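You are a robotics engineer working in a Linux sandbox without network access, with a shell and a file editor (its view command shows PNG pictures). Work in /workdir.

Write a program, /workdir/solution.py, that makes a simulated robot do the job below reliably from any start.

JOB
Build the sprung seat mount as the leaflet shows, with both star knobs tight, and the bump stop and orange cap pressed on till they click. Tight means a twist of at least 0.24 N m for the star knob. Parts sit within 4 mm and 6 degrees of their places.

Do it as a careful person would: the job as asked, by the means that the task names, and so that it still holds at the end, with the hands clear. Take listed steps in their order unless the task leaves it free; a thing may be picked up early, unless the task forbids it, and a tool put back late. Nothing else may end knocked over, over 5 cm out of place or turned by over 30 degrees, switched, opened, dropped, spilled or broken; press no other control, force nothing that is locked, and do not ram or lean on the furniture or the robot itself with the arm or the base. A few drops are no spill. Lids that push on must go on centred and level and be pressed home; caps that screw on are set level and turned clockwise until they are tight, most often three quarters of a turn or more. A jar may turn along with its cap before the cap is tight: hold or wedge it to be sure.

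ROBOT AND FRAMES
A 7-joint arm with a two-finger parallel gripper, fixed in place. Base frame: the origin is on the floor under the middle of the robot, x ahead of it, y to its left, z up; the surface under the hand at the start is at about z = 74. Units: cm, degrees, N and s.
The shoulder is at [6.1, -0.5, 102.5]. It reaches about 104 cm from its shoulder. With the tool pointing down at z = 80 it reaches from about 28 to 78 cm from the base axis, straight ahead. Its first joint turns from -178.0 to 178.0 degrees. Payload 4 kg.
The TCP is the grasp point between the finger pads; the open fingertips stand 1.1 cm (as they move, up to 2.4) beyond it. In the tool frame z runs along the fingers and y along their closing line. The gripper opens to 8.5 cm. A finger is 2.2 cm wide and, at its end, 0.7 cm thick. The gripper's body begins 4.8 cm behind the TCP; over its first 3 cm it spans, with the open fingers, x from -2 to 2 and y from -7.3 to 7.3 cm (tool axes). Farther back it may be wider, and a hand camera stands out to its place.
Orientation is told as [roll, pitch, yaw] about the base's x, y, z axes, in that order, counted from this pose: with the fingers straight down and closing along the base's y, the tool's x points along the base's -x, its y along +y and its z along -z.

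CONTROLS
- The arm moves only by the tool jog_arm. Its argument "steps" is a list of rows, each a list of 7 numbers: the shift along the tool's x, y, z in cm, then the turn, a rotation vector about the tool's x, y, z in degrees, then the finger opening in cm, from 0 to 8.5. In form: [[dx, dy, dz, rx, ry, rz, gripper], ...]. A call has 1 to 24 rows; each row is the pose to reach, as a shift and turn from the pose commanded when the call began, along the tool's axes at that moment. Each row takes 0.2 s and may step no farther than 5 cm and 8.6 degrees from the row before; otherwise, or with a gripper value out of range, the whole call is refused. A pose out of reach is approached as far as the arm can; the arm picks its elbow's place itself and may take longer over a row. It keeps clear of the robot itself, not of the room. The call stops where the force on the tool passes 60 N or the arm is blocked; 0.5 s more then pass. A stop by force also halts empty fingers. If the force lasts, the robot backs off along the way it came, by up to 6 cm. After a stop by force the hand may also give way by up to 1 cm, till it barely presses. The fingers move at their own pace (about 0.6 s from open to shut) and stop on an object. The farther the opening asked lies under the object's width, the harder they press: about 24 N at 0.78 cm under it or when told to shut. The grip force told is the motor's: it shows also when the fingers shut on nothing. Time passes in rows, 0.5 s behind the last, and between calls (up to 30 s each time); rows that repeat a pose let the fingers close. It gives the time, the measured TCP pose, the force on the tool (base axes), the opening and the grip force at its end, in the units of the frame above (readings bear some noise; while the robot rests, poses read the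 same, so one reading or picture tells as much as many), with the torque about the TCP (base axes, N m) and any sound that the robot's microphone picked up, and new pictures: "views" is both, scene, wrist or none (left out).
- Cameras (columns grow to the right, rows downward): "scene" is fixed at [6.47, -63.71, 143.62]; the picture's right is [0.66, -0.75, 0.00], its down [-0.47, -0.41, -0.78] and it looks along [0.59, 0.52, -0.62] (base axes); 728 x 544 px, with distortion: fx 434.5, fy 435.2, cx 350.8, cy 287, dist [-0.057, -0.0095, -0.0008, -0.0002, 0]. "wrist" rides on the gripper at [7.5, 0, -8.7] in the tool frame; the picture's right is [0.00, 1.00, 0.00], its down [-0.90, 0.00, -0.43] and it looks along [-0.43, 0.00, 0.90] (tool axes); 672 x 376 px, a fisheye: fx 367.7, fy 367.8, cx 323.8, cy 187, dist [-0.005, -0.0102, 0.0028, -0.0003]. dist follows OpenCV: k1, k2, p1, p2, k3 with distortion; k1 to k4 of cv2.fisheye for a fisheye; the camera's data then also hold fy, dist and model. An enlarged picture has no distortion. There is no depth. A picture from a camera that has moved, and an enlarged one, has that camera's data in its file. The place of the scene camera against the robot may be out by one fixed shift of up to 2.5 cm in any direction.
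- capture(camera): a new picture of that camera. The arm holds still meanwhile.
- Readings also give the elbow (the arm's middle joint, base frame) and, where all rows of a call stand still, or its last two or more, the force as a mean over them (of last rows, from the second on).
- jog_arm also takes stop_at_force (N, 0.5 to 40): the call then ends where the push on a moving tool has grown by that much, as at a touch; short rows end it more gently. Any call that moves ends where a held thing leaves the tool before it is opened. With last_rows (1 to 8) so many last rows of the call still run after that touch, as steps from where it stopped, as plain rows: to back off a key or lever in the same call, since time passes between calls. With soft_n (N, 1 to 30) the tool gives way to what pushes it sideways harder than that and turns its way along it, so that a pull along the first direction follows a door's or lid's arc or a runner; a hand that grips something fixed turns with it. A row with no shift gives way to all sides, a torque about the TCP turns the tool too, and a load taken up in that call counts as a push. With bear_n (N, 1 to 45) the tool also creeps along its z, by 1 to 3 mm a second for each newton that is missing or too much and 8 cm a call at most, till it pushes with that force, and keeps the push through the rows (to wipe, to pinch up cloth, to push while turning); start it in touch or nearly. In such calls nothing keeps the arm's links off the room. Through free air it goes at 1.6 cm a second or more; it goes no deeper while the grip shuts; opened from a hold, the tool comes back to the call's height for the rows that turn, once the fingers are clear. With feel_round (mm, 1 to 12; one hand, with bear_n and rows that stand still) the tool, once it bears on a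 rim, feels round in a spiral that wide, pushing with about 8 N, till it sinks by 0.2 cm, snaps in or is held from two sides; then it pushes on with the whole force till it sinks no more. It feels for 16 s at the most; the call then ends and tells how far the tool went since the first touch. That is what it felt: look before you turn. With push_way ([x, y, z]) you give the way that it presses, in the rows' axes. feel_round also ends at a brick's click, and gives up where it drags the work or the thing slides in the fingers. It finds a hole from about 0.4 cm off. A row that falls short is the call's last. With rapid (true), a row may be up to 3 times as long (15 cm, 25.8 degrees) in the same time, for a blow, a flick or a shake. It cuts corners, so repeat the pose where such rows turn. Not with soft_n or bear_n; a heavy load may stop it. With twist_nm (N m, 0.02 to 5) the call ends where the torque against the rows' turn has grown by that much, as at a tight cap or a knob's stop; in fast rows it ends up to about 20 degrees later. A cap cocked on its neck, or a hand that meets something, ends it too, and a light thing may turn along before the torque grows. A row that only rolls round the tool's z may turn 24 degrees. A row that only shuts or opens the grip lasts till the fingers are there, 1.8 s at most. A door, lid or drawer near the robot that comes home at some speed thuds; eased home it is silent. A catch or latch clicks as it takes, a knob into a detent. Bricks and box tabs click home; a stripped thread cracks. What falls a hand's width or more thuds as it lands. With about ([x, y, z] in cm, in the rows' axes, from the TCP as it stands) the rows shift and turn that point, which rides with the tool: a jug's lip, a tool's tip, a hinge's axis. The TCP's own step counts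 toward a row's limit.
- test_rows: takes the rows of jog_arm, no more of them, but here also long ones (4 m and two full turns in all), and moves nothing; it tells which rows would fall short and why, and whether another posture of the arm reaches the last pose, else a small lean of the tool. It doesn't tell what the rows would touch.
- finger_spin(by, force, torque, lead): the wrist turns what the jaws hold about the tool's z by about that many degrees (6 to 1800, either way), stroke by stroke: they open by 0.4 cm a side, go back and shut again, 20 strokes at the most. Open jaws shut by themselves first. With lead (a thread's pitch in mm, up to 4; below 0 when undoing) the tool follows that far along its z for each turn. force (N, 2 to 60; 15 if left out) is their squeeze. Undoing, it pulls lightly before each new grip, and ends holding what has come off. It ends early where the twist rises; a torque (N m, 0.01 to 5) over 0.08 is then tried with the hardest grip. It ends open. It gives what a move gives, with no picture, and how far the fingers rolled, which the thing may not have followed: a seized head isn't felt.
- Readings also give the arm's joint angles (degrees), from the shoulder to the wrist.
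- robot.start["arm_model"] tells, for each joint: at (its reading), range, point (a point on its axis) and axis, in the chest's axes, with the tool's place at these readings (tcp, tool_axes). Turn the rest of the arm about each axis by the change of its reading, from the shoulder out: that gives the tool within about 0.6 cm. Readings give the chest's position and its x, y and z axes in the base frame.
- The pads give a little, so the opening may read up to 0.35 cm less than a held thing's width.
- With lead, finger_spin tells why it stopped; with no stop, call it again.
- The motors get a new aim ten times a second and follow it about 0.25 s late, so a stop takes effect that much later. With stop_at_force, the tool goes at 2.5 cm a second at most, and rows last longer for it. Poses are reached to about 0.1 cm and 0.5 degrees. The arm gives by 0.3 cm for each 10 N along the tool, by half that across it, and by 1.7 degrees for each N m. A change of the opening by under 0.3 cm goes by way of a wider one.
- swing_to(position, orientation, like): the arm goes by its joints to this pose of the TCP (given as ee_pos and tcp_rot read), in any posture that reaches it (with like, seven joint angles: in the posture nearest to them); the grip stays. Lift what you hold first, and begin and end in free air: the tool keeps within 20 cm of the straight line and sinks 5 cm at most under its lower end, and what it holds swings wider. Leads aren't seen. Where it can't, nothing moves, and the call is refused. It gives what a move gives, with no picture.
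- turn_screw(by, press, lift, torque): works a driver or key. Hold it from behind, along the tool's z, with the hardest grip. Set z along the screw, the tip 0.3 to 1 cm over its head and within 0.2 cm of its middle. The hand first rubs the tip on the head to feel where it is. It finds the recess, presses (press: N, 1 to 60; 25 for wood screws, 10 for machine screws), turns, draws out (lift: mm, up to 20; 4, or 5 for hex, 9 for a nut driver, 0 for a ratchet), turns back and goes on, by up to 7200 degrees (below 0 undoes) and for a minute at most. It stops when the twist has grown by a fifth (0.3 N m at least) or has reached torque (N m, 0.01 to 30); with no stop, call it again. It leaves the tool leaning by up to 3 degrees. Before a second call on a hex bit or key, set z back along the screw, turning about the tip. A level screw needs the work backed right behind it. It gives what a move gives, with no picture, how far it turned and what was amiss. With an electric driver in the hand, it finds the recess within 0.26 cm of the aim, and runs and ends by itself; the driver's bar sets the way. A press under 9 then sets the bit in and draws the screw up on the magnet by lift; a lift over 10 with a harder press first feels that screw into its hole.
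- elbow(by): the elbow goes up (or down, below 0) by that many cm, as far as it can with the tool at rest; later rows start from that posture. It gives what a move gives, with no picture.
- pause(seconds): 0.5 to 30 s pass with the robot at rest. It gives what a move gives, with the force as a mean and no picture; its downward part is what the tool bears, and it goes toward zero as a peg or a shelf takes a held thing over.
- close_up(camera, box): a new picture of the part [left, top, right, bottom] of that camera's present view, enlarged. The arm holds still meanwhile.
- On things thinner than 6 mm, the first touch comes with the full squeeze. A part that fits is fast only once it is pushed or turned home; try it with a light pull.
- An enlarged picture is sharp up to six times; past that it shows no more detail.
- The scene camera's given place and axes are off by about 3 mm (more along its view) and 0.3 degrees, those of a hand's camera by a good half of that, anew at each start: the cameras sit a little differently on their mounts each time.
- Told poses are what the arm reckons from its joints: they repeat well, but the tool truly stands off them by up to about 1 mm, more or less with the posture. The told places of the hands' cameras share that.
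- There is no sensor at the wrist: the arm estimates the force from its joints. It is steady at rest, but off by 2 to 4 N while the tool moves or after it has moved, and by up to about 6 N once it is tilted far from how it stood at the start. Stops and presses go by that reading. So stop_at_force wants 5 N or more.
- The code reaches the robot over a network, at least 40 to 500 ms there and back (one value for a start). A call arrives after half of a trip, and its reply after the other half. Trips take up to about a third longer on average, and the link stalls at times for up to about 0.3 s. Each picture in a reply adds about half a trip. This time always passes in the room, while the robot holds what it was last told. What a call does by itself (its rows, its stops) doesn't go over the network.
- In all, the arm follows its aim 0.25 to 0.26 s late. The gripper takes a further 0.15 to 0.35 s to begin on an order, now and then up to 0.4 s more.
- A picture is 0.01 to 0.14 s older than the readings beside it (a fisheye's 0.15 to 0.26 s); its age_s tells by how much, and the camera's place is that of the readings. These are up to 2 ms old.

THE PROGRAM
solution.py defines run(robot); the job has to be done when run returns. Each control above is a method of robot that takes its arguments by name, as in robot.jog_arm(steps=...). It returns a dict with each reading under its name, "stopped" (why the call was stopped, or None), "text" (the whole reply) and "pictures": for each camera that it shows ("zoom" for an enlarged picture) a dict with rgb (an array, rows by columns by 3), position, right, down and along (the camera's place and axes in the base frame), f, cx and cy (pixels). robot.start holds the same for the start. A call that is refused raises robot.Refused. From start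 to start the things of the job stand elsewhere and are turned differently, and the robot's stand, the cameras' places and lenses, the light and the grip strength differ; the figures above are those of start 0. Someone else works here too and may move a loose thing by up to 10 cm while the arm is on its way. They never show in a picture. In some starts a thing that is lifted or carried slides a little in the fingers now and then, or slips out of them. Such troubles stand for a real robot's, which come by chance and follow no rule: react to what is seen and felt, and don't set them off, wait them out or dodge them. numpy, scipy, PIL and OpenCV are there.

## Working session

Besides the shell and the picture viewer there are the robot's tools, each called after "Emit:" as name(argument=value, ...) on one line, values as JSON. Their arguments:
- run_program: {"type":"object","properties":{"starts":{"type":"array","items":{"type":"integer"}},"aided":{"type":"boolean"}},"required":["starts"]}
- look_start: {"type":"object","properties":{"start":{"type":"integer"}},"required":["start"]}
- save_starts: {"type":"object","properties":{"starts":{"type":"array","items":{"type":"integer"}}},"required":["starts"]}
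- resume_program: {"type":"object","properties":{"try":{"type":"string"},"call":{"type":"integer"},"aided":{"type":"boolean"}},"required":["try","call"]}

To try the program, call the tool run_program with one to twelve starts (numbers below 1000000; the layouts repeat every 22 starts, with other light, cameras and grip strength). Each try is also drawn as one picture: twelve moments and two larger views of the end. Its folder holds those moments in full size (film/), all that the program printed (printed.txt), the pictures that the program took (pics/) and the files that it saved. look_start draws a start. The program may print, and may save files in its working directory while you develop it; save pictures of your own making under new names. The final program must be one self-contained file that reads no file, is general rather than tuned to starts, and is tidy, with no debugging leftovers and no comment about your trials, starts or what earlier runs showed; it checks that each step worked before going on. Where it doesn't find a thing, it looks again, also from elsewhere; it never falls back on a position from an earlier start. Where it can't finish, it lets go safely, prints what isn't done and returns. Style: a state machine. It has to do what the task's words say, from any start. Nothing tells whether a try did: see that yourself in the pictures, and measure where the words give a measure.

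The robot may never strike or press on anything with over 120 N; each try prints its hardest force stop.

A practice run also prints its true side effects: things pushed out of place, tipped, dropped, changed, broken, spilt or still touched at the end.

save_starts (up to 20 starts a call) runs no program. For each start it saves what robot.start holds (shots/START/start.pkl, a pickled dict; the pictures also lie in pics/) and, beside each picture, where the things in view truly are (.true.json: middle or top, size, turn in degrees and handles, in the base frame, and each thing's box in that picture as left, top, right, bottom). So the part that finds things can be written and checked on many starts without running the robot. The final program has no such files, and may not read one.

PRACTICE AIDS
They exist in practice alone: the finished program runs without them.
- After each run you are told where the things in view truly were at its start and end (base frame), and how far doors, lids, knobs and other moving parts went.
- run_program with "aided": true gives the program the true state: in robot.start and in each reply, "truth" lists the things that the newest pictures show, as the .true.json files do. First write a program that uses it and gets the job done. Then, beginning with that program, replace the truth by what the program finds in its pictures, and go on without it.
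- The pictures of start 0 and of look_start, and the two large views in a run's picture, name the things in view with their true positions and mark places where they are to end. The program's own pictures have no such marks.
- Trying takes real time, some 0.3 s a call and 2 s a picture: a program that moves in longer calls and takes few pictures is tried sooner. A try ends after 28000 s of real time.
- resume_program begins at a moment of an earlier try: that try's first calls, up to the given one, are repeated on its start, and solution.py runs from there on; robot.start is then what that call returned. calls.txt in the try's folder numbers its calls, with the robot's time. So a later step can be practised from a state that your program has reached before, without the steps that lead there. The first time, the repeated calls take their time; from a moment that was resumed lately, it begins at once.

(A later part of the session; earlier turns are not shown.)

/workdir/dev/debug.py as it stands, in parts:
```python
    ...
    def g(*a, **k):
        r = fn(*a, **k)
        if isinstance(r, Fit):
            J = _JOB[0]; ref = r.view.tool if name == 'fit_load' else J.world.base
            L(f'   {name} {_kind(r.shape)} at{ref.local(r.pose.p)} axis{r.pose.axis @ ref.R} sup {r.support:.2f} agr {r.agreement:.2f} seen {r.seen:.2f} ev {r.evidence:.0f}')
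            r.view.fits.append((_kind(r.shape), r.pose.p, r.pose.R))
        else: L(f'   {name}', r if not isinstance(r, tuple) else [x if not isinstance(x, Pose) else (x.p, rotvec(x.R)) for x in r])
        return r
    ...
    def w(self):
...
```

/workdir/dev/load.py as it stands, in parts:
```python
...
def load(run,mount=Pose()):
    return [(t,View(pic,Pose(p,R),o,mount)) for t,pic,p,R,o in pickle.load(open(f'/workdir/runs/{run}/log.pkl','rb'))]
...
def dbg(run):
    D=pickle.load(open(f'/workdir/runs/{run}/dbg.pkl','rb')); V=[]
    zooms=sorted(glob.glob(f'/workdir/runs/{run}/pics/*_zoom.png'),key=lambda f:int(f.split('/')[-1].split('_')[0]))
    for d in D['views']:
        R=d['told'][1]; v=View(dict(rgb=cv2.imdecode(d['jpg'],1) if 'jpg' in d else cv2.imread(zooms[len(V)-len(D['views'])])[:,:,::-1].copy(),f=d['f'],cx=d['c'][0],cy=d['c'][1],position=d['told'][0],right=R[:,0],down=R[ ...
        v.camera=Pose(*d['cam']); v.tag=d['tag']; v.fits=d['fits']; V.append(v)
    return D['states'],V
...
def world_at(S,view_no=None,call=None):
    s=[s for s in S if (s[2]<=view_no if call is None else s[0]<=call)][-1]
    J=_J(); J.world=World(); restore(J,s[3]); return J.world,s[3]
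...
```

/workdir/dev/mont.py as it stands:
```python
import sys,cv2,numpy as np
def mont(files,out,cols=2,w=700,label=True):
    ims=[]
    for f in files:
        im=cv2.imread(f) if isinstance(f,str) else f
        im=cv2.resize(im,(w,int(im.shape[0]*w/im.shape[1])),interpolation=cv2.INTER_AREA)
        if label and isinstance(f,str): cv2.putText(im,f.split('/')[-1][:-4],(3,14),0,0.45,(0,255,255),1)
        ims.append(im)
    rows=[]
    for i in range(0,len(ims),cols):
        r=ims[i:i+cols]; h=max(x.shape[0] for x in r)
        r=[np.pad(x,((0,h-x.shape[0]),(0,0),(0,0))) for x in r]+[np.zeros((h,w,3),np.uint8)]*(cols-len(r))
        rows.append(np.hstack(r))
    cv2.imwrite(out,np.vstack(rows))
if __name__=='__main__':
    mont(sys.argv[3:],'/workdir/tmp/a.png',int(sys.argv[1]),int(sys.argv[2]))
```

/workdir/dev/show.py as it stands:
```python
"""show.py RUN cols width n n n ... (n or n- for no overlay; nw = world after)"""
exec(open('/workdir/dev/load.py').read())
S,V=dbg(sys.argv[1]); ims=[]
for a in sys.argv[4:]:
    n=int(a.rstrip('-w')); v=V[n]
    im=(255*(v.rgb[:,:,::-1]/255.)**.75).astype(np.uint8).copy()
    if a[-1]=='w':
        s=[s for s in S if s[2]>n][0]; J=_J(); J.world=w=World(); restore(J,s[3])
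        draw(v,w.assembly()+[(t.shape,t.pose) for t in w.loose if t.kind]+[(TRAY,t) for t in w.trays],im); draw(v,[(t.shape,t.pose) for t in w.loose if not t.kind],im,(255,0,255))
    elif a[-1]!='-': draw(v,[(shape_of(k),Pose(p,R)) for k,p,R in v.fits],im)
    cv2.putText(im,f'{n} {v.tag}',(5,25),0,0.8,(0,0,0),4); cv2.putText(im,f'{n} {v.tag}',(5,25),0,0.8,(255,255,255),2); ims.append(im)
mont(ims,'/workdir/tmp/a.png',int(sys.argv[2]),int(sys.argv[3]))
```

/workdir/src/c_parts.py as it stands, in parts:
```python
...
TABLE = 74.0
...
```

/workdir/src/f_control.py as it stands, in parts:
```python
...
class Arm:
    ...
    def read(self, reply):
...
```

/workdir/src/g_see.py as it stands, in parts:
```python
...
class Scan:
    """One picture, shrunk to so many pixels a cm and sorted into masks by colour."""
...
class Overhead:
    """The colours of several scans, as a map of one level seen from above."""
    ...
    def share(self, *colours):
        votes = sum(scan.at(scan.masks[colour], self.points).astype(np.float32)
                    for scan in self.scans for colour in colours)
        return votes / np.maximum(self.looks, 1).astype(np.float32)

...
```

View /workdir/runs/023_start1/film.png

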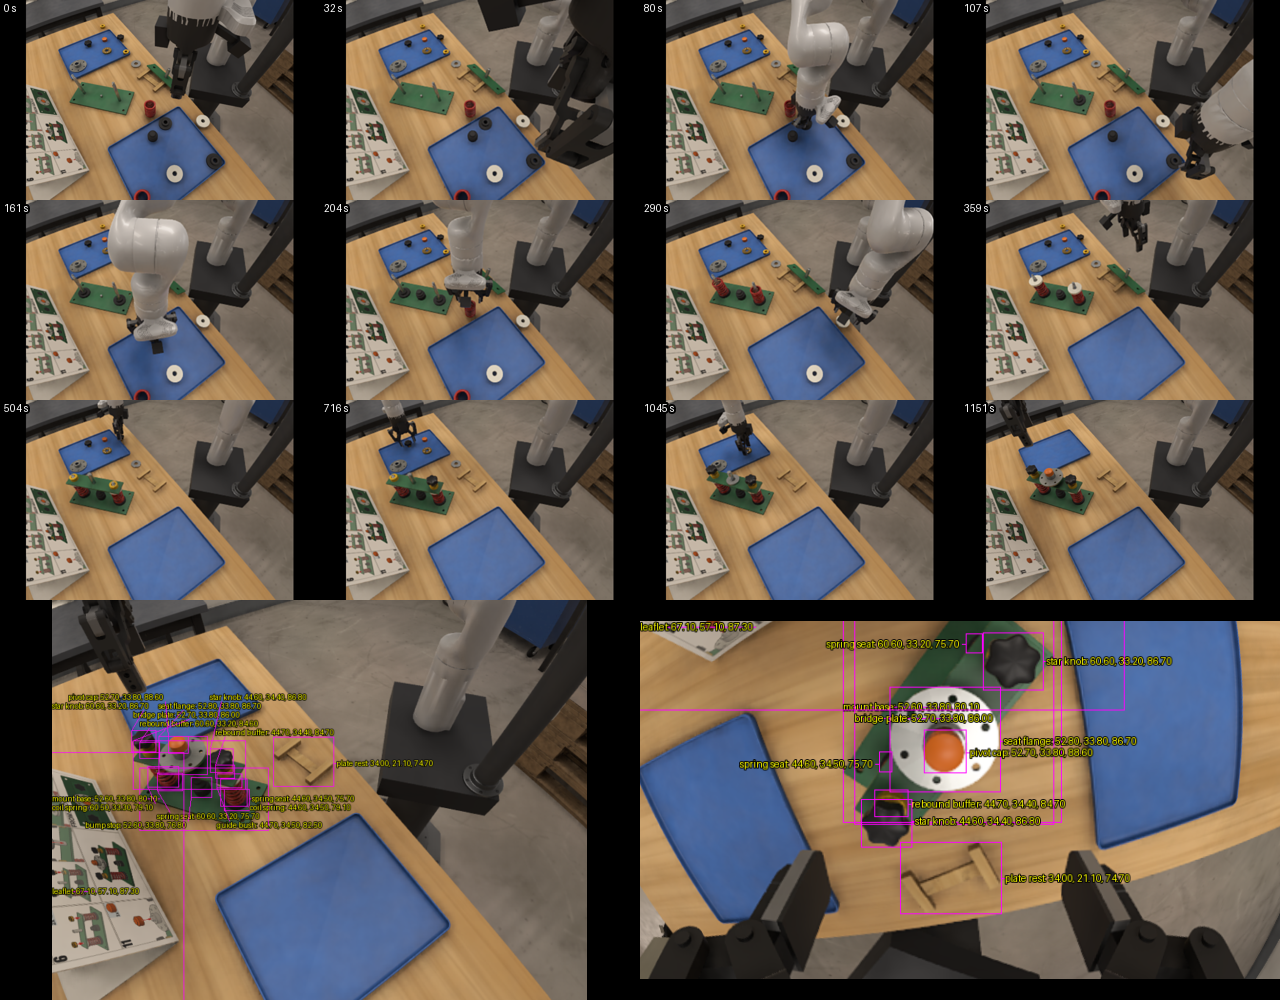

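```bash
cd /workdir; ls runs/023_start1; sed -n '/== carry #.* star knob/,/The star knob is on/p' runs/023_start1/log.txt | grep -v "cpu" | cut -c1-260 | head -120
```

```text
calls.txt
dbg.pkl
film
film.png
log.txt
pics
printed.txt
solution.py
== carry #275 star knob try 1
   plan_mounting [20, 0.0]
   #276 t516 travel<carry p[47.07 34.09 94.71] F[ 0.  -0.3 -0.7] op3.41 g34 q3 -60 q7 99
   picture 83 #277 carry f524
   fit_base [52.02 34.65 74.11] -179.93 sup 0.68 framed 0.95 seen 0.47 ev 206
   fit_base [52.02 34.65 74.11] -179.93 sup 0.68 framed 0.95 seen 0.47 ev 206
   picture 84 #278 carry f934
   fit_load star knob at[0.12 0.02 4.  ] axis[-0.04 -0.04 -1.  ] sup 0.97 agr 0.97 seen 0.79 ev 58
== insert #278 star knob try 1
   #279 t519 insert<<module> p[43.99 34.81 94.72] F[ 1.1 -0.1 -0.6] op3.41 g34 q3 -60 q7 95
   #280 t521 feel_to<insert p[44.01 34.82 90.78] F[ 0.4 -0.3  0.3] op3.41 g34 q3 -58 q7 93
   #281 t524 feel_to<sink p[44.02 34.76 90.16] F[-1.1 -0.6  0.6] op3.41 g35 q3 -57 q7 93 touch
   #282 t525 feel_to<sink p[44.02 34.76 90.16] F[-1.3 -0.8  0.6] op3.41 g34 q3 -57 q7 93 touch
== screw_on #282 star knob try 1
   #283 t529 screw_on<<module> p[44.13 34.63 90.11] F[-3.  -1.2  6.7] op3.41 g34 q3 -31 q7 2
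   #284 t533 screw_on<<module> p[43.99 34.58 90.08] F[-0.6 -0.2  6.4] op3.41 g34 q3 -1 q7 -93
   #285 t534 screw_on<<module> p[43.99 34.58 90.08] F[ 3.2  3.5 -7.4] op3.41 g35 q3 -1 q7 -93
   #286 t536 screw_on<<module> p[44.   34.58 90.08] F[1.7 2.7 0.5] op3.41 g34 q3 -1 q7 -93
   #287 t537 set_grip<let_go p[43.94 34.45 89.93] F[0.2 1.  0.4] op5.36 g0 q3 -1 q7 -93
== tighten #287 star knob try 1
   #288 t538 rise<tighten p[43.97 34.39 92.51] F[-0.4 -0.2 -0.6] op5.36 g0 q3 -1 q7 -93
   #289 t542 travel<tighten p[44.08 34.63 92.39] F[-0.9  0.   1. ] op5.36 g0 q3 -23 q7 -12
   picture 85 #290 tighten f460
   fit_base [52.05 34.68 74.1 ] -179.99 sup 0.62 framed 0.98 seen 0.44 ev 167
   fit_base [52.05 34.68 74.1 ] -179.99 sup 0.62 framed 0.98 seen 0.44 ev 167
   picture 86 #291 tighten f1442
   fit_on_pin star knob at[ 8.08  0.04 11.97] axis[-0.  0.  1.] sup 1.00 agr 1.00 seen 1.00 ev 76
   colour_share 0.81640625
   #292 t546 feel_to<tighten p[44.03 34.62 89.32] F[ 0.1 -0.5  0.9] op5.36 g0 q3 -22 q7 -12
   #293 t611 tighten<<module> p[44.07 34.69 89.04] F[ 0.   0.6 -0.7] op5.72 g0 q3 45 q7 -175 fingers rolled: 920.0 strokes: 6
   #294 t678 tighten<<module> p[44.01 34.67 88.84] F[-0.5 -0.4  1.2] op5.72 g0 q3 -2 q7 -31 fingers rolled: 603.0 strokes: 6 stopped: the twist at the wrist rose to the torque asked for
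   #295 t690 tighten<<module> p[43.98 34.67 88.81] F[-1.2 -0.   0. ] op5.6 g0 q3 -2 q7 -34 fingers rolled: 1.0 strokes: 2 stopped: the twist at the wrist rose to the torque asked for
   #296 t692 set_grip<tighten p[43.98 34.67 88.81] F[-1.  -0.   0.1] op5.8 g0 q3 -2 q7 -34
   #297 t693 rise<tighten p[44.   34.66 92.7 ] F[-0.5 -0.4 -0.7] op5.8 g0 q3 -2 q7 -34
== verify #297 star knob try 1
   #298 t695 verify<<module> p[43.99 34.66 97.51] F[-1.3 -0.9 -0.9] op8.52 g0 q3 -2 q7 -33
   picture 87 #299 verify f1890
   fit_on_pin star knob at[ 8.04  0.   11.34] axis[ 0.01 -0.01  1.  ] sup 0.99 agr 0.99 seen 1.00 ev 73
   colour_share 0.8117647058823529
The star knob is on.
== carry #313 star knob try 2
   plan_mounting [70, 0.0]
   #314 t726 travel<carry p[65.5  29.66 93.81] F[ 0.2 -0.5 -0.5] op3.35 g34 q3 -15 q7 98
   #315 t729 travel<carry p[63.25 33.49 93.95] F[-0.5 -0.2 -0.4] op3.35 g34 q3 -19 q7 123
   picture 93 #316 carry f693
   fit_base [52.07 34.6  74.06] -179.62 sup 0.71 framed 0.58 seen 0.29 ev 147
   picture 94 #317 carry f883
   fit_load star knob at[-0.04 -0.01  3.33] axis[ 0.   -0.02 -1.  ] sup 0.97 agr 0.97 seen 0.78 ev 52
== insert #317 star knob try 2
   #318 t731 insert<<module> p[60.13 34.64 93.99] F[-0.5 -0.4 -1.5] op3.35 g35 q3 -20 q7 120
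   #319 t734 feel_to<insert p[60.12 34.68 90.13] F[-1.2 -0.2 -0.6] op3.35 g35 q3 -20 q7 118
   #320 t736 feel_to<sink p[60.07 34.72 89.45] F[-0.5 -0.8  0.5] op3.35 g34 q3 -20 q7 118 touch
   #321 t738 feel_to<sink p[60.07 34.72 89.45] F[-0.6 -0.7  0.6] op3.35 g34 q3 -20 q7 118 touch
== screw_on #321 star knob try 2
   #322 t755 feel_round<screw_on p[60.25 34.45 89.39] F[-0.8 -1.3  6.8] op3.35 g34 q3 -20 q7 119 the tool went since the first touch: [0.18, -0.25, -0.06]
   #323 t756 ease_off<feel_round p[60.33 34.28 89.36] F[-5.8  8.   3.8] op3.35 g34 q3 -20 q7 119
   #324 t758 ease_off<feel_round p[60.33 34.28 89.36] F[-5.8  8.2  2.5] op3.35 g34 q3 -20 q7 119
   #325 t762 screw_on<<module> p[60.48 34.06 89.28] F[-9.   5.5  4.2] op3.35 g34 q3 4 q7 2
   #326 t766 screw_on<<module> p[60.57 33.77 89.26] F[-0.1  6.   5.1] op3.35 g34 q3 29 q7 -109
   #327 t768 screw_on<<module> p[60.58 33.56 89.26] F[ 1.8  5.4 -4.8] op3.35 g34 q3 29 q7 -109
   #328 t769 screw_on<<module> p[60.58 33.56 89.26] F[-0.5  4.   2.6] op3.35 g34 q3 29 q7 -109
   #329 t771 set_grip<let_go p[60.58 33.56 89.26] F[0.4 0.9 0.1] op5.43 g0 q3 29 q7 -109
== tighten #329 star knob try 2
   #330 t772 rise<tighten p[60.57 33.18 92.17] F[ 0.7  0.3 -1. ] op5.43 g0 q3 30 q7 -109
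   #331 t777 travel<tighten p[60.22 34.69 92.68] F[-0.3 -1.8 -0. ] op5.43 g0 q3 4 q7 1
   picture 95 #332 tighten f515
   fit_base [52.06 34.5  74.01] 179.85 sup 0.19 framed 0.69 seen 0.34 ev -44
   fit_base [52.72 34.49 73.98] 179.79 sup 0.29 framed 0.70 seen 0.32 ev -6
   fit_base [52.58 33.94 74.03] 176.90 sup 0.69 framed 0.73 seen 0.39 ev 173
   fit_base [52.58 33.94 74.03] 176.89 sup 0.71 framed 0.73 seen 0.38 ev 180
   fit_base [52.71 34.51 73.98] 179.83 sup 0.25 framed 0.70 seen 0.33 ev -15
   fit_base [53.45 34.73 73.99] 171.37 sup 0.21 framed 0.73 seen 0.39 ev -36
   fit_base [52.98 34.1  74.01] -176.31 sup 0.23 framed 0.77 seen 0.33 ev -22
   fit_base [52.58 33.94 74.03] 176.89 sup 0.69 framed 0.73 seen 0.40 ev 174
   picture 96 #333 tighten f1469
   fit_on_pin star knob at[-8.01  0.05 12.03] axis[-0.  0.  1.] sup 0.99 agr 0.99 seen 1.00 ev 79
   colour_share 0.8063241106719368
   #334 t782 feel_to<tighten p[60.62 33.48 89.49] F[-0.2 -0.1  1.5] op5.43 g0 q3 4 q7 2
   #335 t846 tighten<<module> p[60.6  33.49 89.16] F[ 0.2 -0.4  0.3] op5.04 g0 q3 33 q7 -165 fingers rolled: 900.0 strokes: 6
   #336 t941 tighten<<module> p[60.6  33.44 89.09] F[-0.   0.2 -0.7] op5.04 g0 q3 -30 q7 106 fingers rolled: 588.0 strokes: 7 stopped: it turns too hard, or the strokes slip, at about 0.44 N m
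#336 STOP it turns too hard, or the strokes slip, at about 0.44 N m
   #337 t942 set_grip<tighten p[60.6  33.44 89.09] F[ 0.1  0.2 -0.8] op5.84 g0 q3 -30 q7 106
   #338 t944 rise<tighten p[60.57 33.43 92.52] F[ 0.1 -0.1  0.5] op5.84 g0 q3 -30 q7 106
== verify #338 star knob try 2
   #339 t945 verify<<module> p[60.63 33.47 97.45] F[-0.5 -0.3  0.1] op8.52 g0 q3 -30 q7 108
   picture 97 #340 verify f1868
   fit_on_pin star knob at[-8.05  0.06 11.36] axis[-0.01  0.    1.  ] sup 0.99 agr 0.99 seen 1.00 ev 73
   colour_share 0.7915057915057915
== tighten #340 star knob try 4
   #341 t948 rise<tighten p[60.63 33.46 97.43] F[-0.4 -0.1  0.1] op5.43 g0 q3 -30 q7 108
   #342 t952 travel<tighten p[60.6 33.5 92.6] F[-0.7  0.7  0.3] op5.43 g0 q3 -7 q7 -2
   picture 98 #343 tighten f516
   fit_base [52.58 33.91 74.02] 176.80 sup 0.56 framed 0.71 seen 0.36 ev 136
   fit_base [52.58 33.91 74.02] 176.80 sup 0.56 framed 0.71 seen 0.36 ev 136
   picture 99 #344 tighten f1452
   fit_on_pin star knob at[-8.    0.03 11.36] axis[-0.    0.01  1.  ] sup 1.00 agr 1.00 seen 0.97 ev 73
   colour_share 0.8625954198473282
   #345 t956 feel_to<tighten p[60.57 33.54 88.84] F[-0.7  0.5 -0.2] op5.43 g0 q3 -7 q7 -3
   #346 t972 tighten<<module> p[60.51 33.26 88.92] F[-0.  -0.6 -0.3] op5.28 g0 q3 -10 q7 13 fingers rolled: 36.0 strokes: 2 stopped: the twist at the wrist rose to the torque asked for
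   #347 t984 tighten<<module> p[60.6  33.23 88.91] F[-0.2  0.6 -0.8] op5.16 g0 q3 -10 q7 14 fingers rolled: 0.0 strokes: 2 stopped: the twist at the wrist rose to the torque asked for
   #348 t985 set_grip<tighten p[60.6  33.24 88.92] F[-0.1  0.7 -1. ] op5.84 g0 q3 -10 q7 14
   #349 t986 rise<tighten p[60.59 33.25 92.51] F[-0.5  0.7 -1.9] op5.84 g0 q3 -10 q7 14
== verify #349 star knob try 4
   #350 t988 verify<<module> p[60.54 33.25 97.44] F[-1.2  0.2 -1.2] op8.52 g0 q3 -10 q7 15
   picture 100 #351 verify f1868
   fit_on_pin star knob at[-8.03  0.28 11.39] axis[0.   0.01 1.  ] sup 0.99 agr 0.99 seen 1.00 ev 71
   colour_share 0.8153846153846154
The star knob is on.
```

```bash
cd /workdir; sed -n '/== carry #.* bearing race/,$p' runs/023_start1/log.txt | grep -v "cpu\|picture\|travel\|  [+-] \|== find\|== appr\|<approach\|close_on\|lift" | cut -c1-190 | head -90; for s in 0 1 2 3 7 15; do echo $s $(grep -c "snap" runs/023_start$s/log.txt) $(grep -c "crack" runs/023_start$s/log.txt) $(grep -o "heard.*" runs/023_start$s/log.txt | cut -c1-40| sort | uniq -c); done
```

```text
== carry #364 bearing race try 1
   plan_mounting [190, np.float64(0.0)]
   fit_base [52.6  33.82 74.06] 175.46 sup 0.96 framed 0.80 seen 0.16 ev 146
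   fit_load bearing race at[0.02 0.07 2.32] axis[-0.  0. -1.] sup 0.91 agr 0.91 seen 0.97 ev 160
== insert #367 bearing race try 1
   #368 t1017 insert<<module> p[52.64 33.8  92.97] F[-0.8 -0.2 -1.5] op4.72 g33 q3 -8 q7 -12
   #369 t1018 feel_to<insert p[52.66 33.83 91.53] F[ 0.1 -0.5 -1.3] op4.72 g33 q3 -8 q7 -13
   #370 t1021 feel_to<sink p[52.62 33.82 90.28] F[ 0.2 -0.3 -1.3] op4.72 g34 q3 -8 q7 -13
   #371 t1023 feel_to<sink p[52.7  33.82 86.81] F[-0.5  0.  -1.3] op4.68 g33 q3 -7 q7 -13
   #372 t1024 feel_to<sink p[52.67 33.82 86.43] F[-0.6 -0.4  2.7] op4.68 g33 q3 -7 q7 -13
== release #372 bearing race try 1
   #373 t1026 set_grip<let_go p[52.67 33.79 86.24] F[-0.7 -0.1  1.2] op5.92 g0 q3 -7 q7 -13
   #374 t1027 rise<release p[52.56 33.79 92.6 ] F[ 0.1  0.3 -1.3] op5.92 g0 q3 -8 q7 -13
== verify #374 bearing race try 1
   #375 t1029 verify<<module> p[52.6  33.81 96.13] F[-0.6  0.4 -0.5] op8.52 g0 q3 -8 q7 -13
   fit_on_pin bearing race at[-0.11  0.02 10.07] axis[-0.01 -0.    1.  ] sup 0.92 agr 0.92 seen 0.73 ev 130
   colour_share 0.9018691588785047
The bearing race is on.
== choose #376 ball cage try 0
   fit_base [52.59 33.95 74.  ] 175.54 sup 0.99 framed 0.20 seen 0.20 ev 189
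   plan_grasp ball cage [61.5  7.1 74.9] t0 s1.76 d51 -> [ 7.33 56.01 76.75  0.01  0.26  3.64] op 6.5 w 4.75 cost 0.41
   #384 t1045 feel_to<sink p[61.47  7.08 76.73] F[0.9 0.1 0.5] op6.53 g0 q3 -2 q7 2
   fit_load ball cage at[0.08 0.06 2.34] axis[-0.01 -0.   -1.  ] sup 0.73 agr 0.73 seen 0.98 ev 91
== carry #388 ball cage try 1
   plan_mounting [210, np.float64(0.0)]
   fit_base [52.58 33.82 74.05] 175.45 sup 1.00 framed 0.96 seen 0.17 ev 154
   fit_load ball cage at[0.   0.03 2.33] axis[-0.01 -0.   -1.  ] sup 0.70 agr 0.70 seen 0.99 ev 88
== insert #391 ball cage try 1
   #392 t1056 insert<<module> p[52.65 33.89 93.  ] F[-0.8 -1.2 -0.4] op4.76 g34 q3 -10 q7 -3
   #393 t1058 feel_to<insert p[52.58 33.84 91.41] F[-0.8 -0.3  0.2] op4.76 g35 q3 -10 q7 -3
   #394 t1060 feel_to<sink p[52.59 33.77 90.27] F[-0.5 -0.8 -0.1] op4.76 g35 q3 -10 q7 -3
   #395 t1062 feel_to<sink p[52.64 33.78 87.57] F[-0.3 -0.2 -0.3] op4.76 g35 q3 -10 q7 -3
   #396 t1063 feel_to<sink p[52.59 33.8  87.15] F[-1.  -0.5  1. ] op4.76 g34 q3 -10 q7 -3
== release #396 ball cage try 1
   #397 t1065 set_grip<let_go p[52.56 33.79 87.15] F[-0.9 -0.2 -0. ] op5.95 g0 q3 -10 q7 -3
   #398 t1066 rise<release p[52.63 33.82 92.56] F[ 0.3 -0.8 -1. ] op5.95 g0 q3 -10 q7 -3
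== verify #398 ball cage try 1
   #399 t1068 verify<<module> p[52.58 33.82 96.8 ] F[-0.6 -0.1  0.3] op8.52 g0 q3 -10 q7 -2
   fit_on_pin ball cage at[-0.05 -0.   10.81] axis[-0.    0.01  1.  ] sup 0.98 agr 0.98 seen 0.72 ev 118
   colour_share 0.9513513513513514
The ball cage is on.
== choose #400 seat flange try 0
   fit_base [52.6  33.83 74.02] 175.61 sup 0.93 framed 0.55 seen 0.19 ev 163
   plan_grasp seat flange [71.2 20.4 75.5] t0 s2.06 d40 -> [17.33 68.32 77.4   0.    0.05 -4.73] op 5.0 w 3.2 cost 0.01
   #408 t1085 feel_to<sink p[71.16 20.36 77.4 ] F[ 0.5 -0.7  0.5] op5.04 g0 q3 -3 q7 -6
   fit_load seat flange at[0.09 0.03 2.69] axis[-0.01  0.   -1.  ] sup 0.90 agr 0.90 seen 0.94 ev 213
== carry #412 seat flange try 1
   plan_mounting [210, np.float64(0.0)]
   fit_base [52.62 33.84 74.05] 175.49 sup 0.92 framed 0.85 seen 0.15 ev 132
   fit_load seat flange at[0.02 0.01 2.9 ] axis[-0.  0. -1.] sup 0.92 agr 0.92 seen 0.95 ev 203
== insert #415 seat flange try 1
   #416 t1095 insert<<module> p[52.61 33.79 93.49] F[-1.5 -1.6 -3.5] op3.16 g35 q3 -8 q7 -8
   #417 t1097 feel_to<insert p[52.68 33.89 92.12] F[-0.1 -1.4 -2.1] op3.16 g35 q3 -8 q7 -8
   #418 t1099 feel_to<sink p[52.71 33.85 90.8 ] F[ 0.  -0.8 -1.3] op3.16 g36 q3 -8 q7 -8
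   #419 t1101 feel_to<sink p[52.71 33.86 89.08] F[-0.8 -1.2 -1.2] op3.16 g35 q3 -8 q7 -8
   #420 t1102 feel_to<sink p[52.7  33.83 88.67] F[-0.6 -1.3  0.5] op3.16 g36 q3 -8 q7 -8
== release #420 seat flange try 1
   #421 t1103 set_grip<let_go p[52.69 33.86 88.55] F[-0.6 -1.1  1.4] op4.39 g0 q3 -8 q7 -8
   #422 t1104 rise<release p[52.64 33.86 92.95] F[-0.3  0.3 -0.7] op4.39 g0 q3 -8 q7 -8
== verify #422 seat flange try 1
   #423 t1106 verify<<module> p[52.68 33.86 97.76] F[-0.6  0.2 -0.4] op8.48 g0 q3 -8 q7 -8
   fit_on_pin seat flange at[-0.13 -0.01 11.75] axis[-0.  0.  1.] sup 0.89 agr 0.89 seen 0.84 ev 195
   colour_share 0.9761092150170648
The seat flange is on.
== choose #424 orange cap try 0
   fit_base [52.63 34.02 74.  ] 175.65 sup 1.00 framed 0.02 seen 0.02 ev 23
   plan_grasp orange cap [66.5 -1.1 75.3] t0 s1.75 d38 -> [-1.06 60.47 77.27  0.09 -0.04 -2.14] op 4.6 w 2.8 cost 0.58
   #432 t1123 feel_to<sink p[66.5  -1.1  77.27] F[-1.3  0.4 -0.7] op4.64 g0 q3 1 q7 -2
   fit_load orange cap at[0.02 0.02 2.79] axis[-0.    0.01 -1.  ] sup 0.96 agr 0.96 seen 0.96 ev 62
== carry #436 orange cap try 1
   plan_mounting [220, 0.0]
   fit_base [52.59 33.83 74.03] 175.44 sup 0.98 framed 0.91 seen 0.13 ev 111
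   fit_load orange cap at[-0.05  0.04  2.81] axis[-0.    0.01 -1.  ] sup 0.92 agr 0.92 seen 0.90 ev 56
== insert #439 orange cap try 1
   #440 t1134 insert<<module> p[52.69 33.94 93.44] F[ 0.1 -0.6 -0.3] op2.76 g33 q3 -8 q7 -7
   #441 t1136 feel_to<insert p[52.7  33.89 91.91] F[-0.5  0.1  0.8] op2.76 g33 q3 -8 q7 -8
   #442 t1138 feel_to<sink p[52.71 33.89 90.77] F[-1.2 -0.8  6.2] op2.76 g34 q3 -8 q7 -8
== press_on #442 orange cap try 1
   #443 t1140 press<press_on p[52.72 33.89 90.76] F[-2.2 -1.6  9.1] op2.76 g33 q3 -8 q7 -8
   #444 t1141 press<press_on p[52.69 33.89 90.65] F[-3.2 -2.5 11.8] op2.76 g33 q3 -8 q7 -8 heard: snap
   #445 t1142 ease_off<press_on p[52.69 33.89 90.66] F[-1.5 -1.1  6.4] op2.76 g33 q3 -8 q7 -8
   #446 t1144 ease_off<press_on p[52.69 33.89 90.66] F[-0.6 -0.4  3.8] op2.76 g34 q3 -8 q7 -8
== release #446 orange cap try 1
   #447 t1146 set_grip<let_go p[52.68 33.88 90.57] F[-0.  -0.2  1.6] op3.96 g0 q3 -8 q7 -8
   #448 t1147 rise<release p[52.72 33.92 92.9 ] F[-0.1 -0.2 -1.1] op3.96 g0 q3 -8 q7 -8
== verify #448 orange cap try 1
   #449 t1148 verify<<module> p[52.69 33.9  99.55] F[-0.5 -0.3  0.5] op8.52 g0 q3 -8 q7 -7
   fit_on_pin orange cap at[-0.07 -0.   13.82] axis[-0.  0.  1.] sup 0.97 agr 0.97 seen 1.00 ev 64
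   colour_share 0.8787878787878788
The orange cap is on.
0 2 0 2 heard: snap
1 2 0 2 heard: snap
2 2 0 2 heard: snap
3 2 0 2 heard: snap
7 2 0 2 heard: snap
15 2 0 2 heard: snap
```

```bash
cd /workdir; sed -n '/== find #404/,/== lift/p' runs/023_start3/log.txt | grep -v "cpu\|fit_base" | cut -c1-170 | head -80
```

```text
== find #404 seat flange try 2
   #405 t996 travel<look p[43.45  2.16 94.17] F[ 1.6 -0.3 -1.8] op8.5 g0 q3 1 q7 1
   picture 120 #406 find f363
   picture 121 #407 find f1086
   plan_grasp seat flange [46.4  2.4 78.2] t84 s1.24 d16 -> None
   - ?pale [58.6 -9.3 75.3] t0 s0.00 d4
   - seat flange [54.5 -5.6 78.2] t85 s1.21 d5
   - seat flange [50.4 -1.5 78.2] t85 s1.21 d8
   + seat flange [56.9 -8.1 78.2] t85 s1.22 d5
   + seat flange [51.6 -2.8 78.2] t85 s1.23 d11
== make_room #407 seat flange try 2
#407 make_room seat flange
   plan_grasp seat flange [46.4  2.4 78.2] t84 s1.24 d16 -> None
== nudge #407 seat flange try 2
#407 nudge seat flange
   #408 t1001 travel<nudge p[46.39  2.37 91.64] F[-0.2 -1.2 -0.8] op0.0 g34 q3 1 q7 1
   #409 t1005 feel_to<nudge p[46.4   2.4  85.33] F[ 0.7 -2.4  0.4] op0.0 g34 q3 1 q7 1
   #410 t1007 feel_to<sink p[46.42  2.4  84.13] F[ 1.3 -2.1  0.4] op0.0 g34 q3 1 q7 1
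   #411 t1008 nudge<<module> p[46.43  2.4  83.94] F[ 1.9 -1.8  0.7] op0.0 g34 q3 1 q7 1
   #412 t1010 feel_to<nudge p[47.17  5.3  83.93] F[-0.2 -1.9  0.4] op0.0 g34 q3 1 q7 -3
   #413 t1011 rise<nudge p[47.23  5.25 93.08] F[ 2.  -0.4 -0.2] op0.0 g34 q3 1 q7 -3
   #414 t1013 set_grip<nudge p[47.16  5.29 93.04] F[ 2.   0.5 -0.3] op8.5 g0 q3 1 q7 -3
== choose #414 seat flange try 2
== find #414 seat flange try 3
   #415 t1014 travel<look p[48.56 -2.6  94.17] F[1.  0.3 0.4] op8.5 g0 q3 4 q7 2
   picture 122 #416 find f363
   picture 123 #417 find f1092
   plan_grasp seat flange [51.2 -2.6 78.2] t85 s1.15 d20 -> None
   - ?pale [ 61.2 -12.2  75.5] t0 s0.00 d4
   - seat flange [46.8  3.8 78.2] t84 s1.24 d0
   - seat flange [56.9 -8.1 78.2] t85 s1.22 d5
   - seat flange [51.6 -2.8 78.2] t85 s1.23 d11
   + seat flange [58.7 -9.9 78.2] t86 s1.20 d9
   + seat flange [ 61.  -12.3  78.2] t95 s1.20 d6
   + seat flange [51.2 -2.6 78.2] t85 s1.15 d20
   + seat flange [55.  -6.3 78.2] t85 s1.17 d25
== make_room #417 seat flange try 3
#417 make_room seat flange
   plan_grasp seat flange [51.2 -2.6 78.2] t85 s1.15 d20 -> None
   plan_grasp seat flange [51.2 -2.6 78.2] t85 s1.15 d20 -> None
== nudge #417 seat flange try 3
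#417 nudge seat flange
   #418 t1022 travel<nudge p[51.24 -2.57 91.65] F[ 1.1 -0.9 -0.6] op0.0 g34 q3 4 q7 2
   #419 t1025 feel_to<nudge p[51.29 -2.61 85.34] F[2.2 1.1 0.1] op0.0 g34 q3 4 q7 3
   #420 t1027 feel_to<sink p[51.29 -2.58 84.14] F[ 1.8 -2.5  0.3] op0.0 g34 q3 4 q7 3
   #421 t1028 nudge<<module> p[51.25 -2.6  83.92] F[-0.2 -1.7  1.4] op0.0 g34 q3 4 q7 3
   #422 t1030 feel_to<nudge p[52.07  0.32 83.95] F[-0.3 -0.6 -1.8] op0.0 g34 q3 4 q7 -1
   #423 t1032 rise<nudge p[52.02  0.36 92.99] F[ 1.9 -1.1 -0.3] op0.0 g34 q3 4 q7 -2
   #424 t1033 set_grip<nudge p[52.03  0.35 92.97] F[ 2.3 -0.7  0.6] op8.5 g0 q3 4 q7 -2
== choose #424 seat flange try 3
== find #424 seat flange try 4
   #425 t1035 travel<look p[51.98 -5.95 94.18] F[ 2.8 -0.6 -1.8] op8.5 g0 q3 6 q7 3
   picture 124 #426 find f363
   picture 125 #427 find f1062
   plan_grasp seat flange [55.  -6.3 78.2] t85 s1.17 d25 -> None
   - ?pale [ 65.1 -15.8  75.5] t0 s0.00 d3
   - seat flange [58.7 -9.9 78.2] t86 s1.20 d9
   - seat flange [ 61.  -12.3  78.2] t95 s1.20 d6
   - seat flange [51.6 -1.1 78.2] t85 s1.15 d0
   + seat flange [ 64.1 -15.3  78.2] t86 s1.13 d8
   + seat flange [48.9 -0.3 78.2] t86 s1.29 d5
   + guide bush [ 60.7 -12.   76.5] t94 s1.14 d28
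== make_room #427 seat flange try 4
#427 make_room seat flange
   plan_grasp seat flange [55.  -6.3 78.2] t85 s1.17 d25 -> None
   plan_grasp seat flange [55.  -6.3 78.2] t85 s1.17 d25 -> None
   plan_grasp seat flange [55.  -6.3 78.2] t85 s1.17 d25 -> None
   plan_grasp seat flange [55.  -6.3 78.2] t85 s1.17 d25 -> None
== nudge #427 seat flange try 4
#427 nudge seat flange
   #428 t1042 travel<nudge p[54.99 -6.32 91.72] F[ 1.5 -0.8 -1.2] op0.0 g34 q3 6 q7 3
   #429 t1046 feel_to<nudge p[54.98 -6.33 85.32] F[ 1.4 -1.7  0.2] op0.0 g35 q3 5 q7 3
   #430 t1048 feel_to<sink p[55.02 -6.36 84.14] F[ 0.4 -1.9 -1.6] op0.0 g34 q3 5 q7 4
   #431 t1049 nudge<<module> p[54.99 -6.36 83.94] F[ 0.1 -0.9 -1.4] op0.0 g35 q3 5 q7 4
   #432 t1051 feel_to<nudge p[58.   -6.3  83.98] F[-0.8 -1.5 -3.3] op0.0 g35 q3 5 q7 3
   #433 t1052 rise<nudge p[57.92 -6.27 93.02] F[ 1.1 -1.1 -0.9] op0.0 g34 q3 6 q7 2
   #434 t1054 set_grip<nudge p[57.94 -6.29 93.02] F[ 0.6 -0.7 -0.2] op8.5 g0 q3 6 q7 2
== choose #434 seat flange try 4
== find #434 seat flange try 5
   #435 t1056 travel<look p[45.93 -0.33 94.15] F[ 0.6 -0.2 -0.1] op8.5 g0 q3 3 q7 1
```

```bash
cd /workdir; python dev/show.py 023_start3 3 520 118w 120w 121- 122w 124w 126w; sed -n '/== choose #40[0-3]/,/== find #404/p;/== find #434/,/== lift/p' runs/023_start3/log.txt | grep -v "cpu\|fit_base" | cut -c1-170 | head -60
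```

```text
== choose #401 seat flange try 0
== find #401 seat flange try 1
   #402 t990 travel<look p[39.49  5.59 94.26] F[-0.8 -1.8 -1. ] op8.5 g0 q3 -2 q7 -1
   picture 118 #403 find f363
   picture 119 #404 find f1047
   - seat flange [42.4  6.  78.2] t88 s1.20 d7
   - guide bush [47.1  2.9 76.5] t113 s1.16 d7
   - ?pale [54.8 -5.6 75.5] t0 s0.00 d3
   + seat flange [54.5 -5.6 78.2] t85 s1.21 d5
   + seat flange [50.4 -1.5 78.2] t85 s1.21 d8
   + seat flange [46.4  2.4 78.2] t84 s1.24 d16
== choose #404 seat flange try 1
== find #404 seat flange try 2
== find #434 seat flange try 5
   #435 t1056 travel<look p[45.93 -0.33 94.15] F[ 0.6 -0.2 -0.1] op8.5 g0 q3 3 q7 1
   picture 126 #436 find f363
   picture 127 #437 find f1109
   - seat flange [56.5 -6.3 78.2] t85 s1.17 d0
   - seat flange [48.9 -0.3 78.2] t86 s1.29 d5
   + seat flange [57.1 -8.2 78.2] t86 s1.20 d9
== choose #437 seat flange try 5
== find #437 seat flange try 6
   #438 t1062 travel<look p[72.26 14.52 91.73] F[-0.4 -1.  -0.8] op8.5 g0 q3 0 q7 -0
   picture 128 #439 find f363
   picture 129 #440 find f1011
   plan_grasp seat flange [77.4 15.6 75.4] t0 s2.07 d41 -> [ 12.32  72.69  77.52  -0.46 -11.96  -2.32] op 5.0 w 3.2 cost 0.67
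   - seat flange [77.4 15.6 75.4] t0 s1.93 d14
   - ?pale [85.6 15.9 75.1] t0 s0.00 d4
   + rebound buffer [68.2 21.2 76.3] t93 s1.16 d4
   + seat flange [77.4 15.6 75.4] t0 s2.07 d41
== approach #440 seat flange try 6
   #441 t1066 travel<approach p[76.98 15.47 91.91] F[ 1.6 -0.9 -1.1] op6.01 g0 q3 1 q7 -2
   #442 t1071 feel_to<approach p[76.99 15.5  81.52] F[ 0.  -2.1  0.7] op6.01 g0 q3 1 q7 -2
   picture 130 #443 approach f951
== close_on #443 seat flange try 6
   #444 t1073 close_on<<module> p[77.   15.5  81.55] F[ 0.9 -2.   0.4] op5.0 g0 q3 1 q7 -2
   #445 t1075 feel_to<sink p[77.04 15.46 77.53] F[ 1.1 -0.8 -0.1] op5.0 g0 q3 0 q7 -2
   #446 t1076 set_grip<close_on p[77.03 15.49 77.56] F[ 1.9 -0.5 -1.9] op3.17 g39 q3 0 q7 -2
   - seat flange [77.4 15.6 75.5] t0 s2.07 d41
== lift #446 seat flange try 6
```

View /workdir/tmp/a.png

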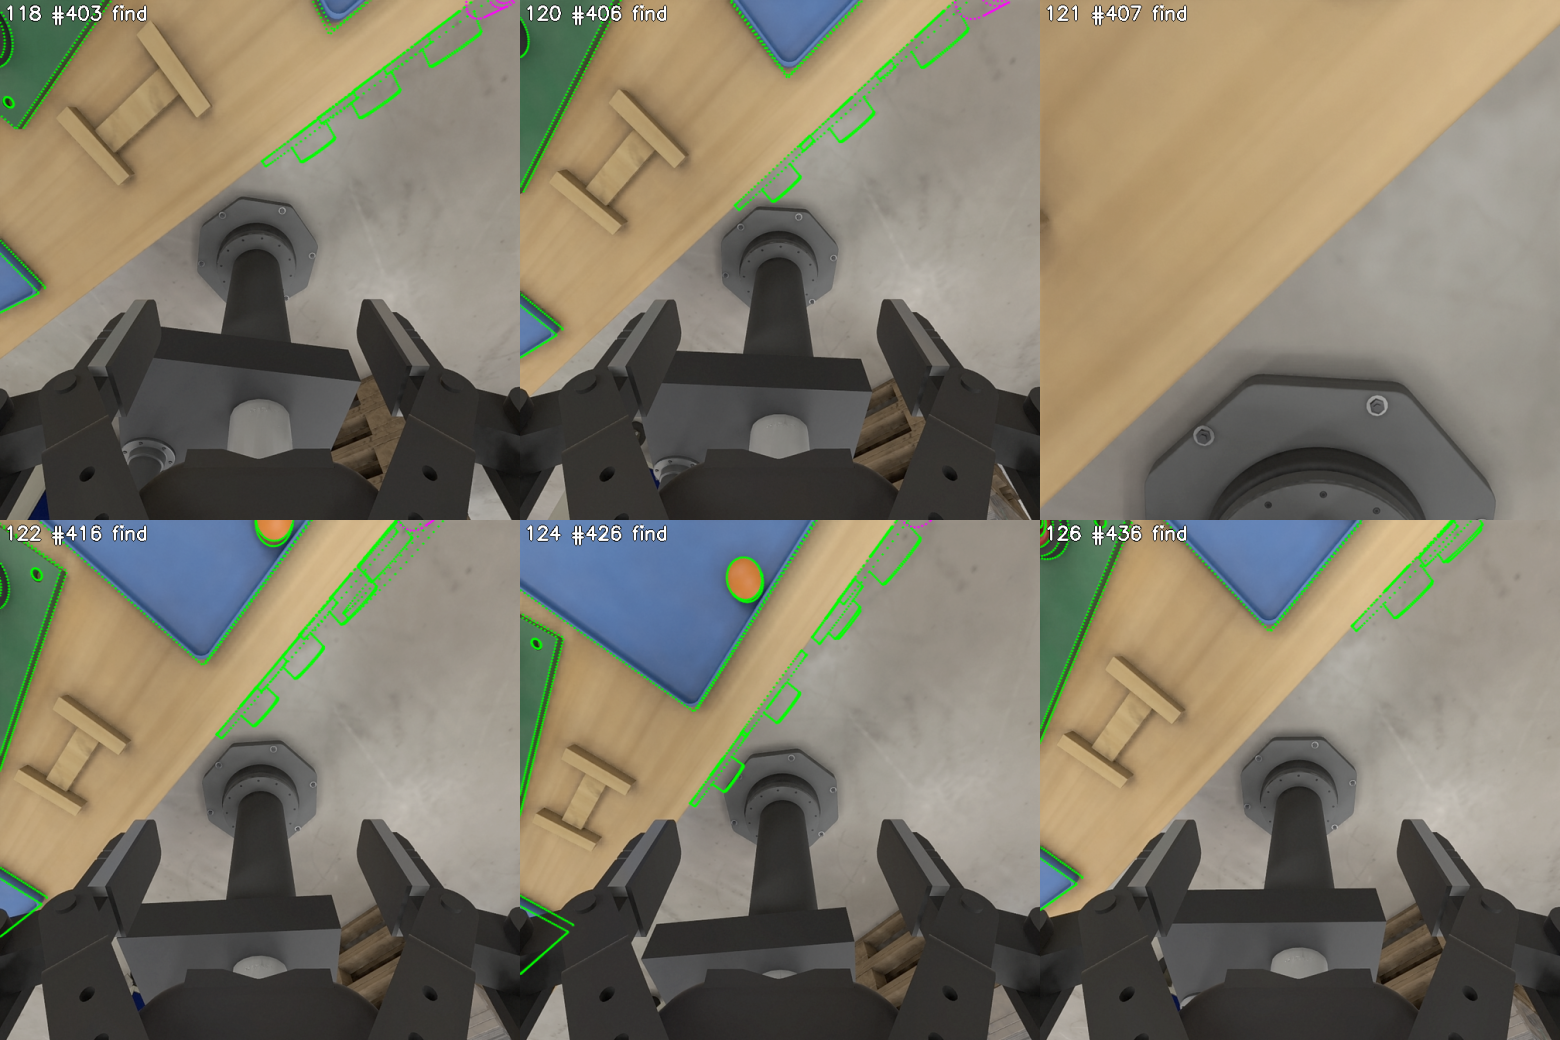

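```bash
cd /workdir; cat > tmp/t2.py <<'EOF'
exec(open('/workdir/dev/load.py').read())
ims=[]
for run in ['023_start%d'%s for s in (0,1,2,3,7,15)]:
    S,V=dbg(run); n=[s for s in S if s[1]=='calibrate'][0][2]; w,s=world_at(S,n)
    scans=[Scan(v,w.wood) for v in V[:n]]; g=Overhead(scans,TABLE)
    im=np.dstack([g.share('blue')+.3*(g.looks>0),g.share('green','table')*.6+.3*(g.looks>0),g.share('table')+.3*(g.looks>0)]); im=(np.clip(im,0,1)*255).astype(np.uint8)
    im=cv2.resize(im,None,fx=2,fy=2,interpolation=0)
    P=((w.table[:,:2]-g.CORNER)/g.CELL*2+1)[:,::-1].astype(np.int32); cv2.polylines(im,[P],True,(255,255,255),1)
    ims.append(im[::-1,::-1].copy())
mont(ims,'/workdir/tmp/a.png',3,640)
EOF
python tmp/t2.py
```

```text
(no output)
```

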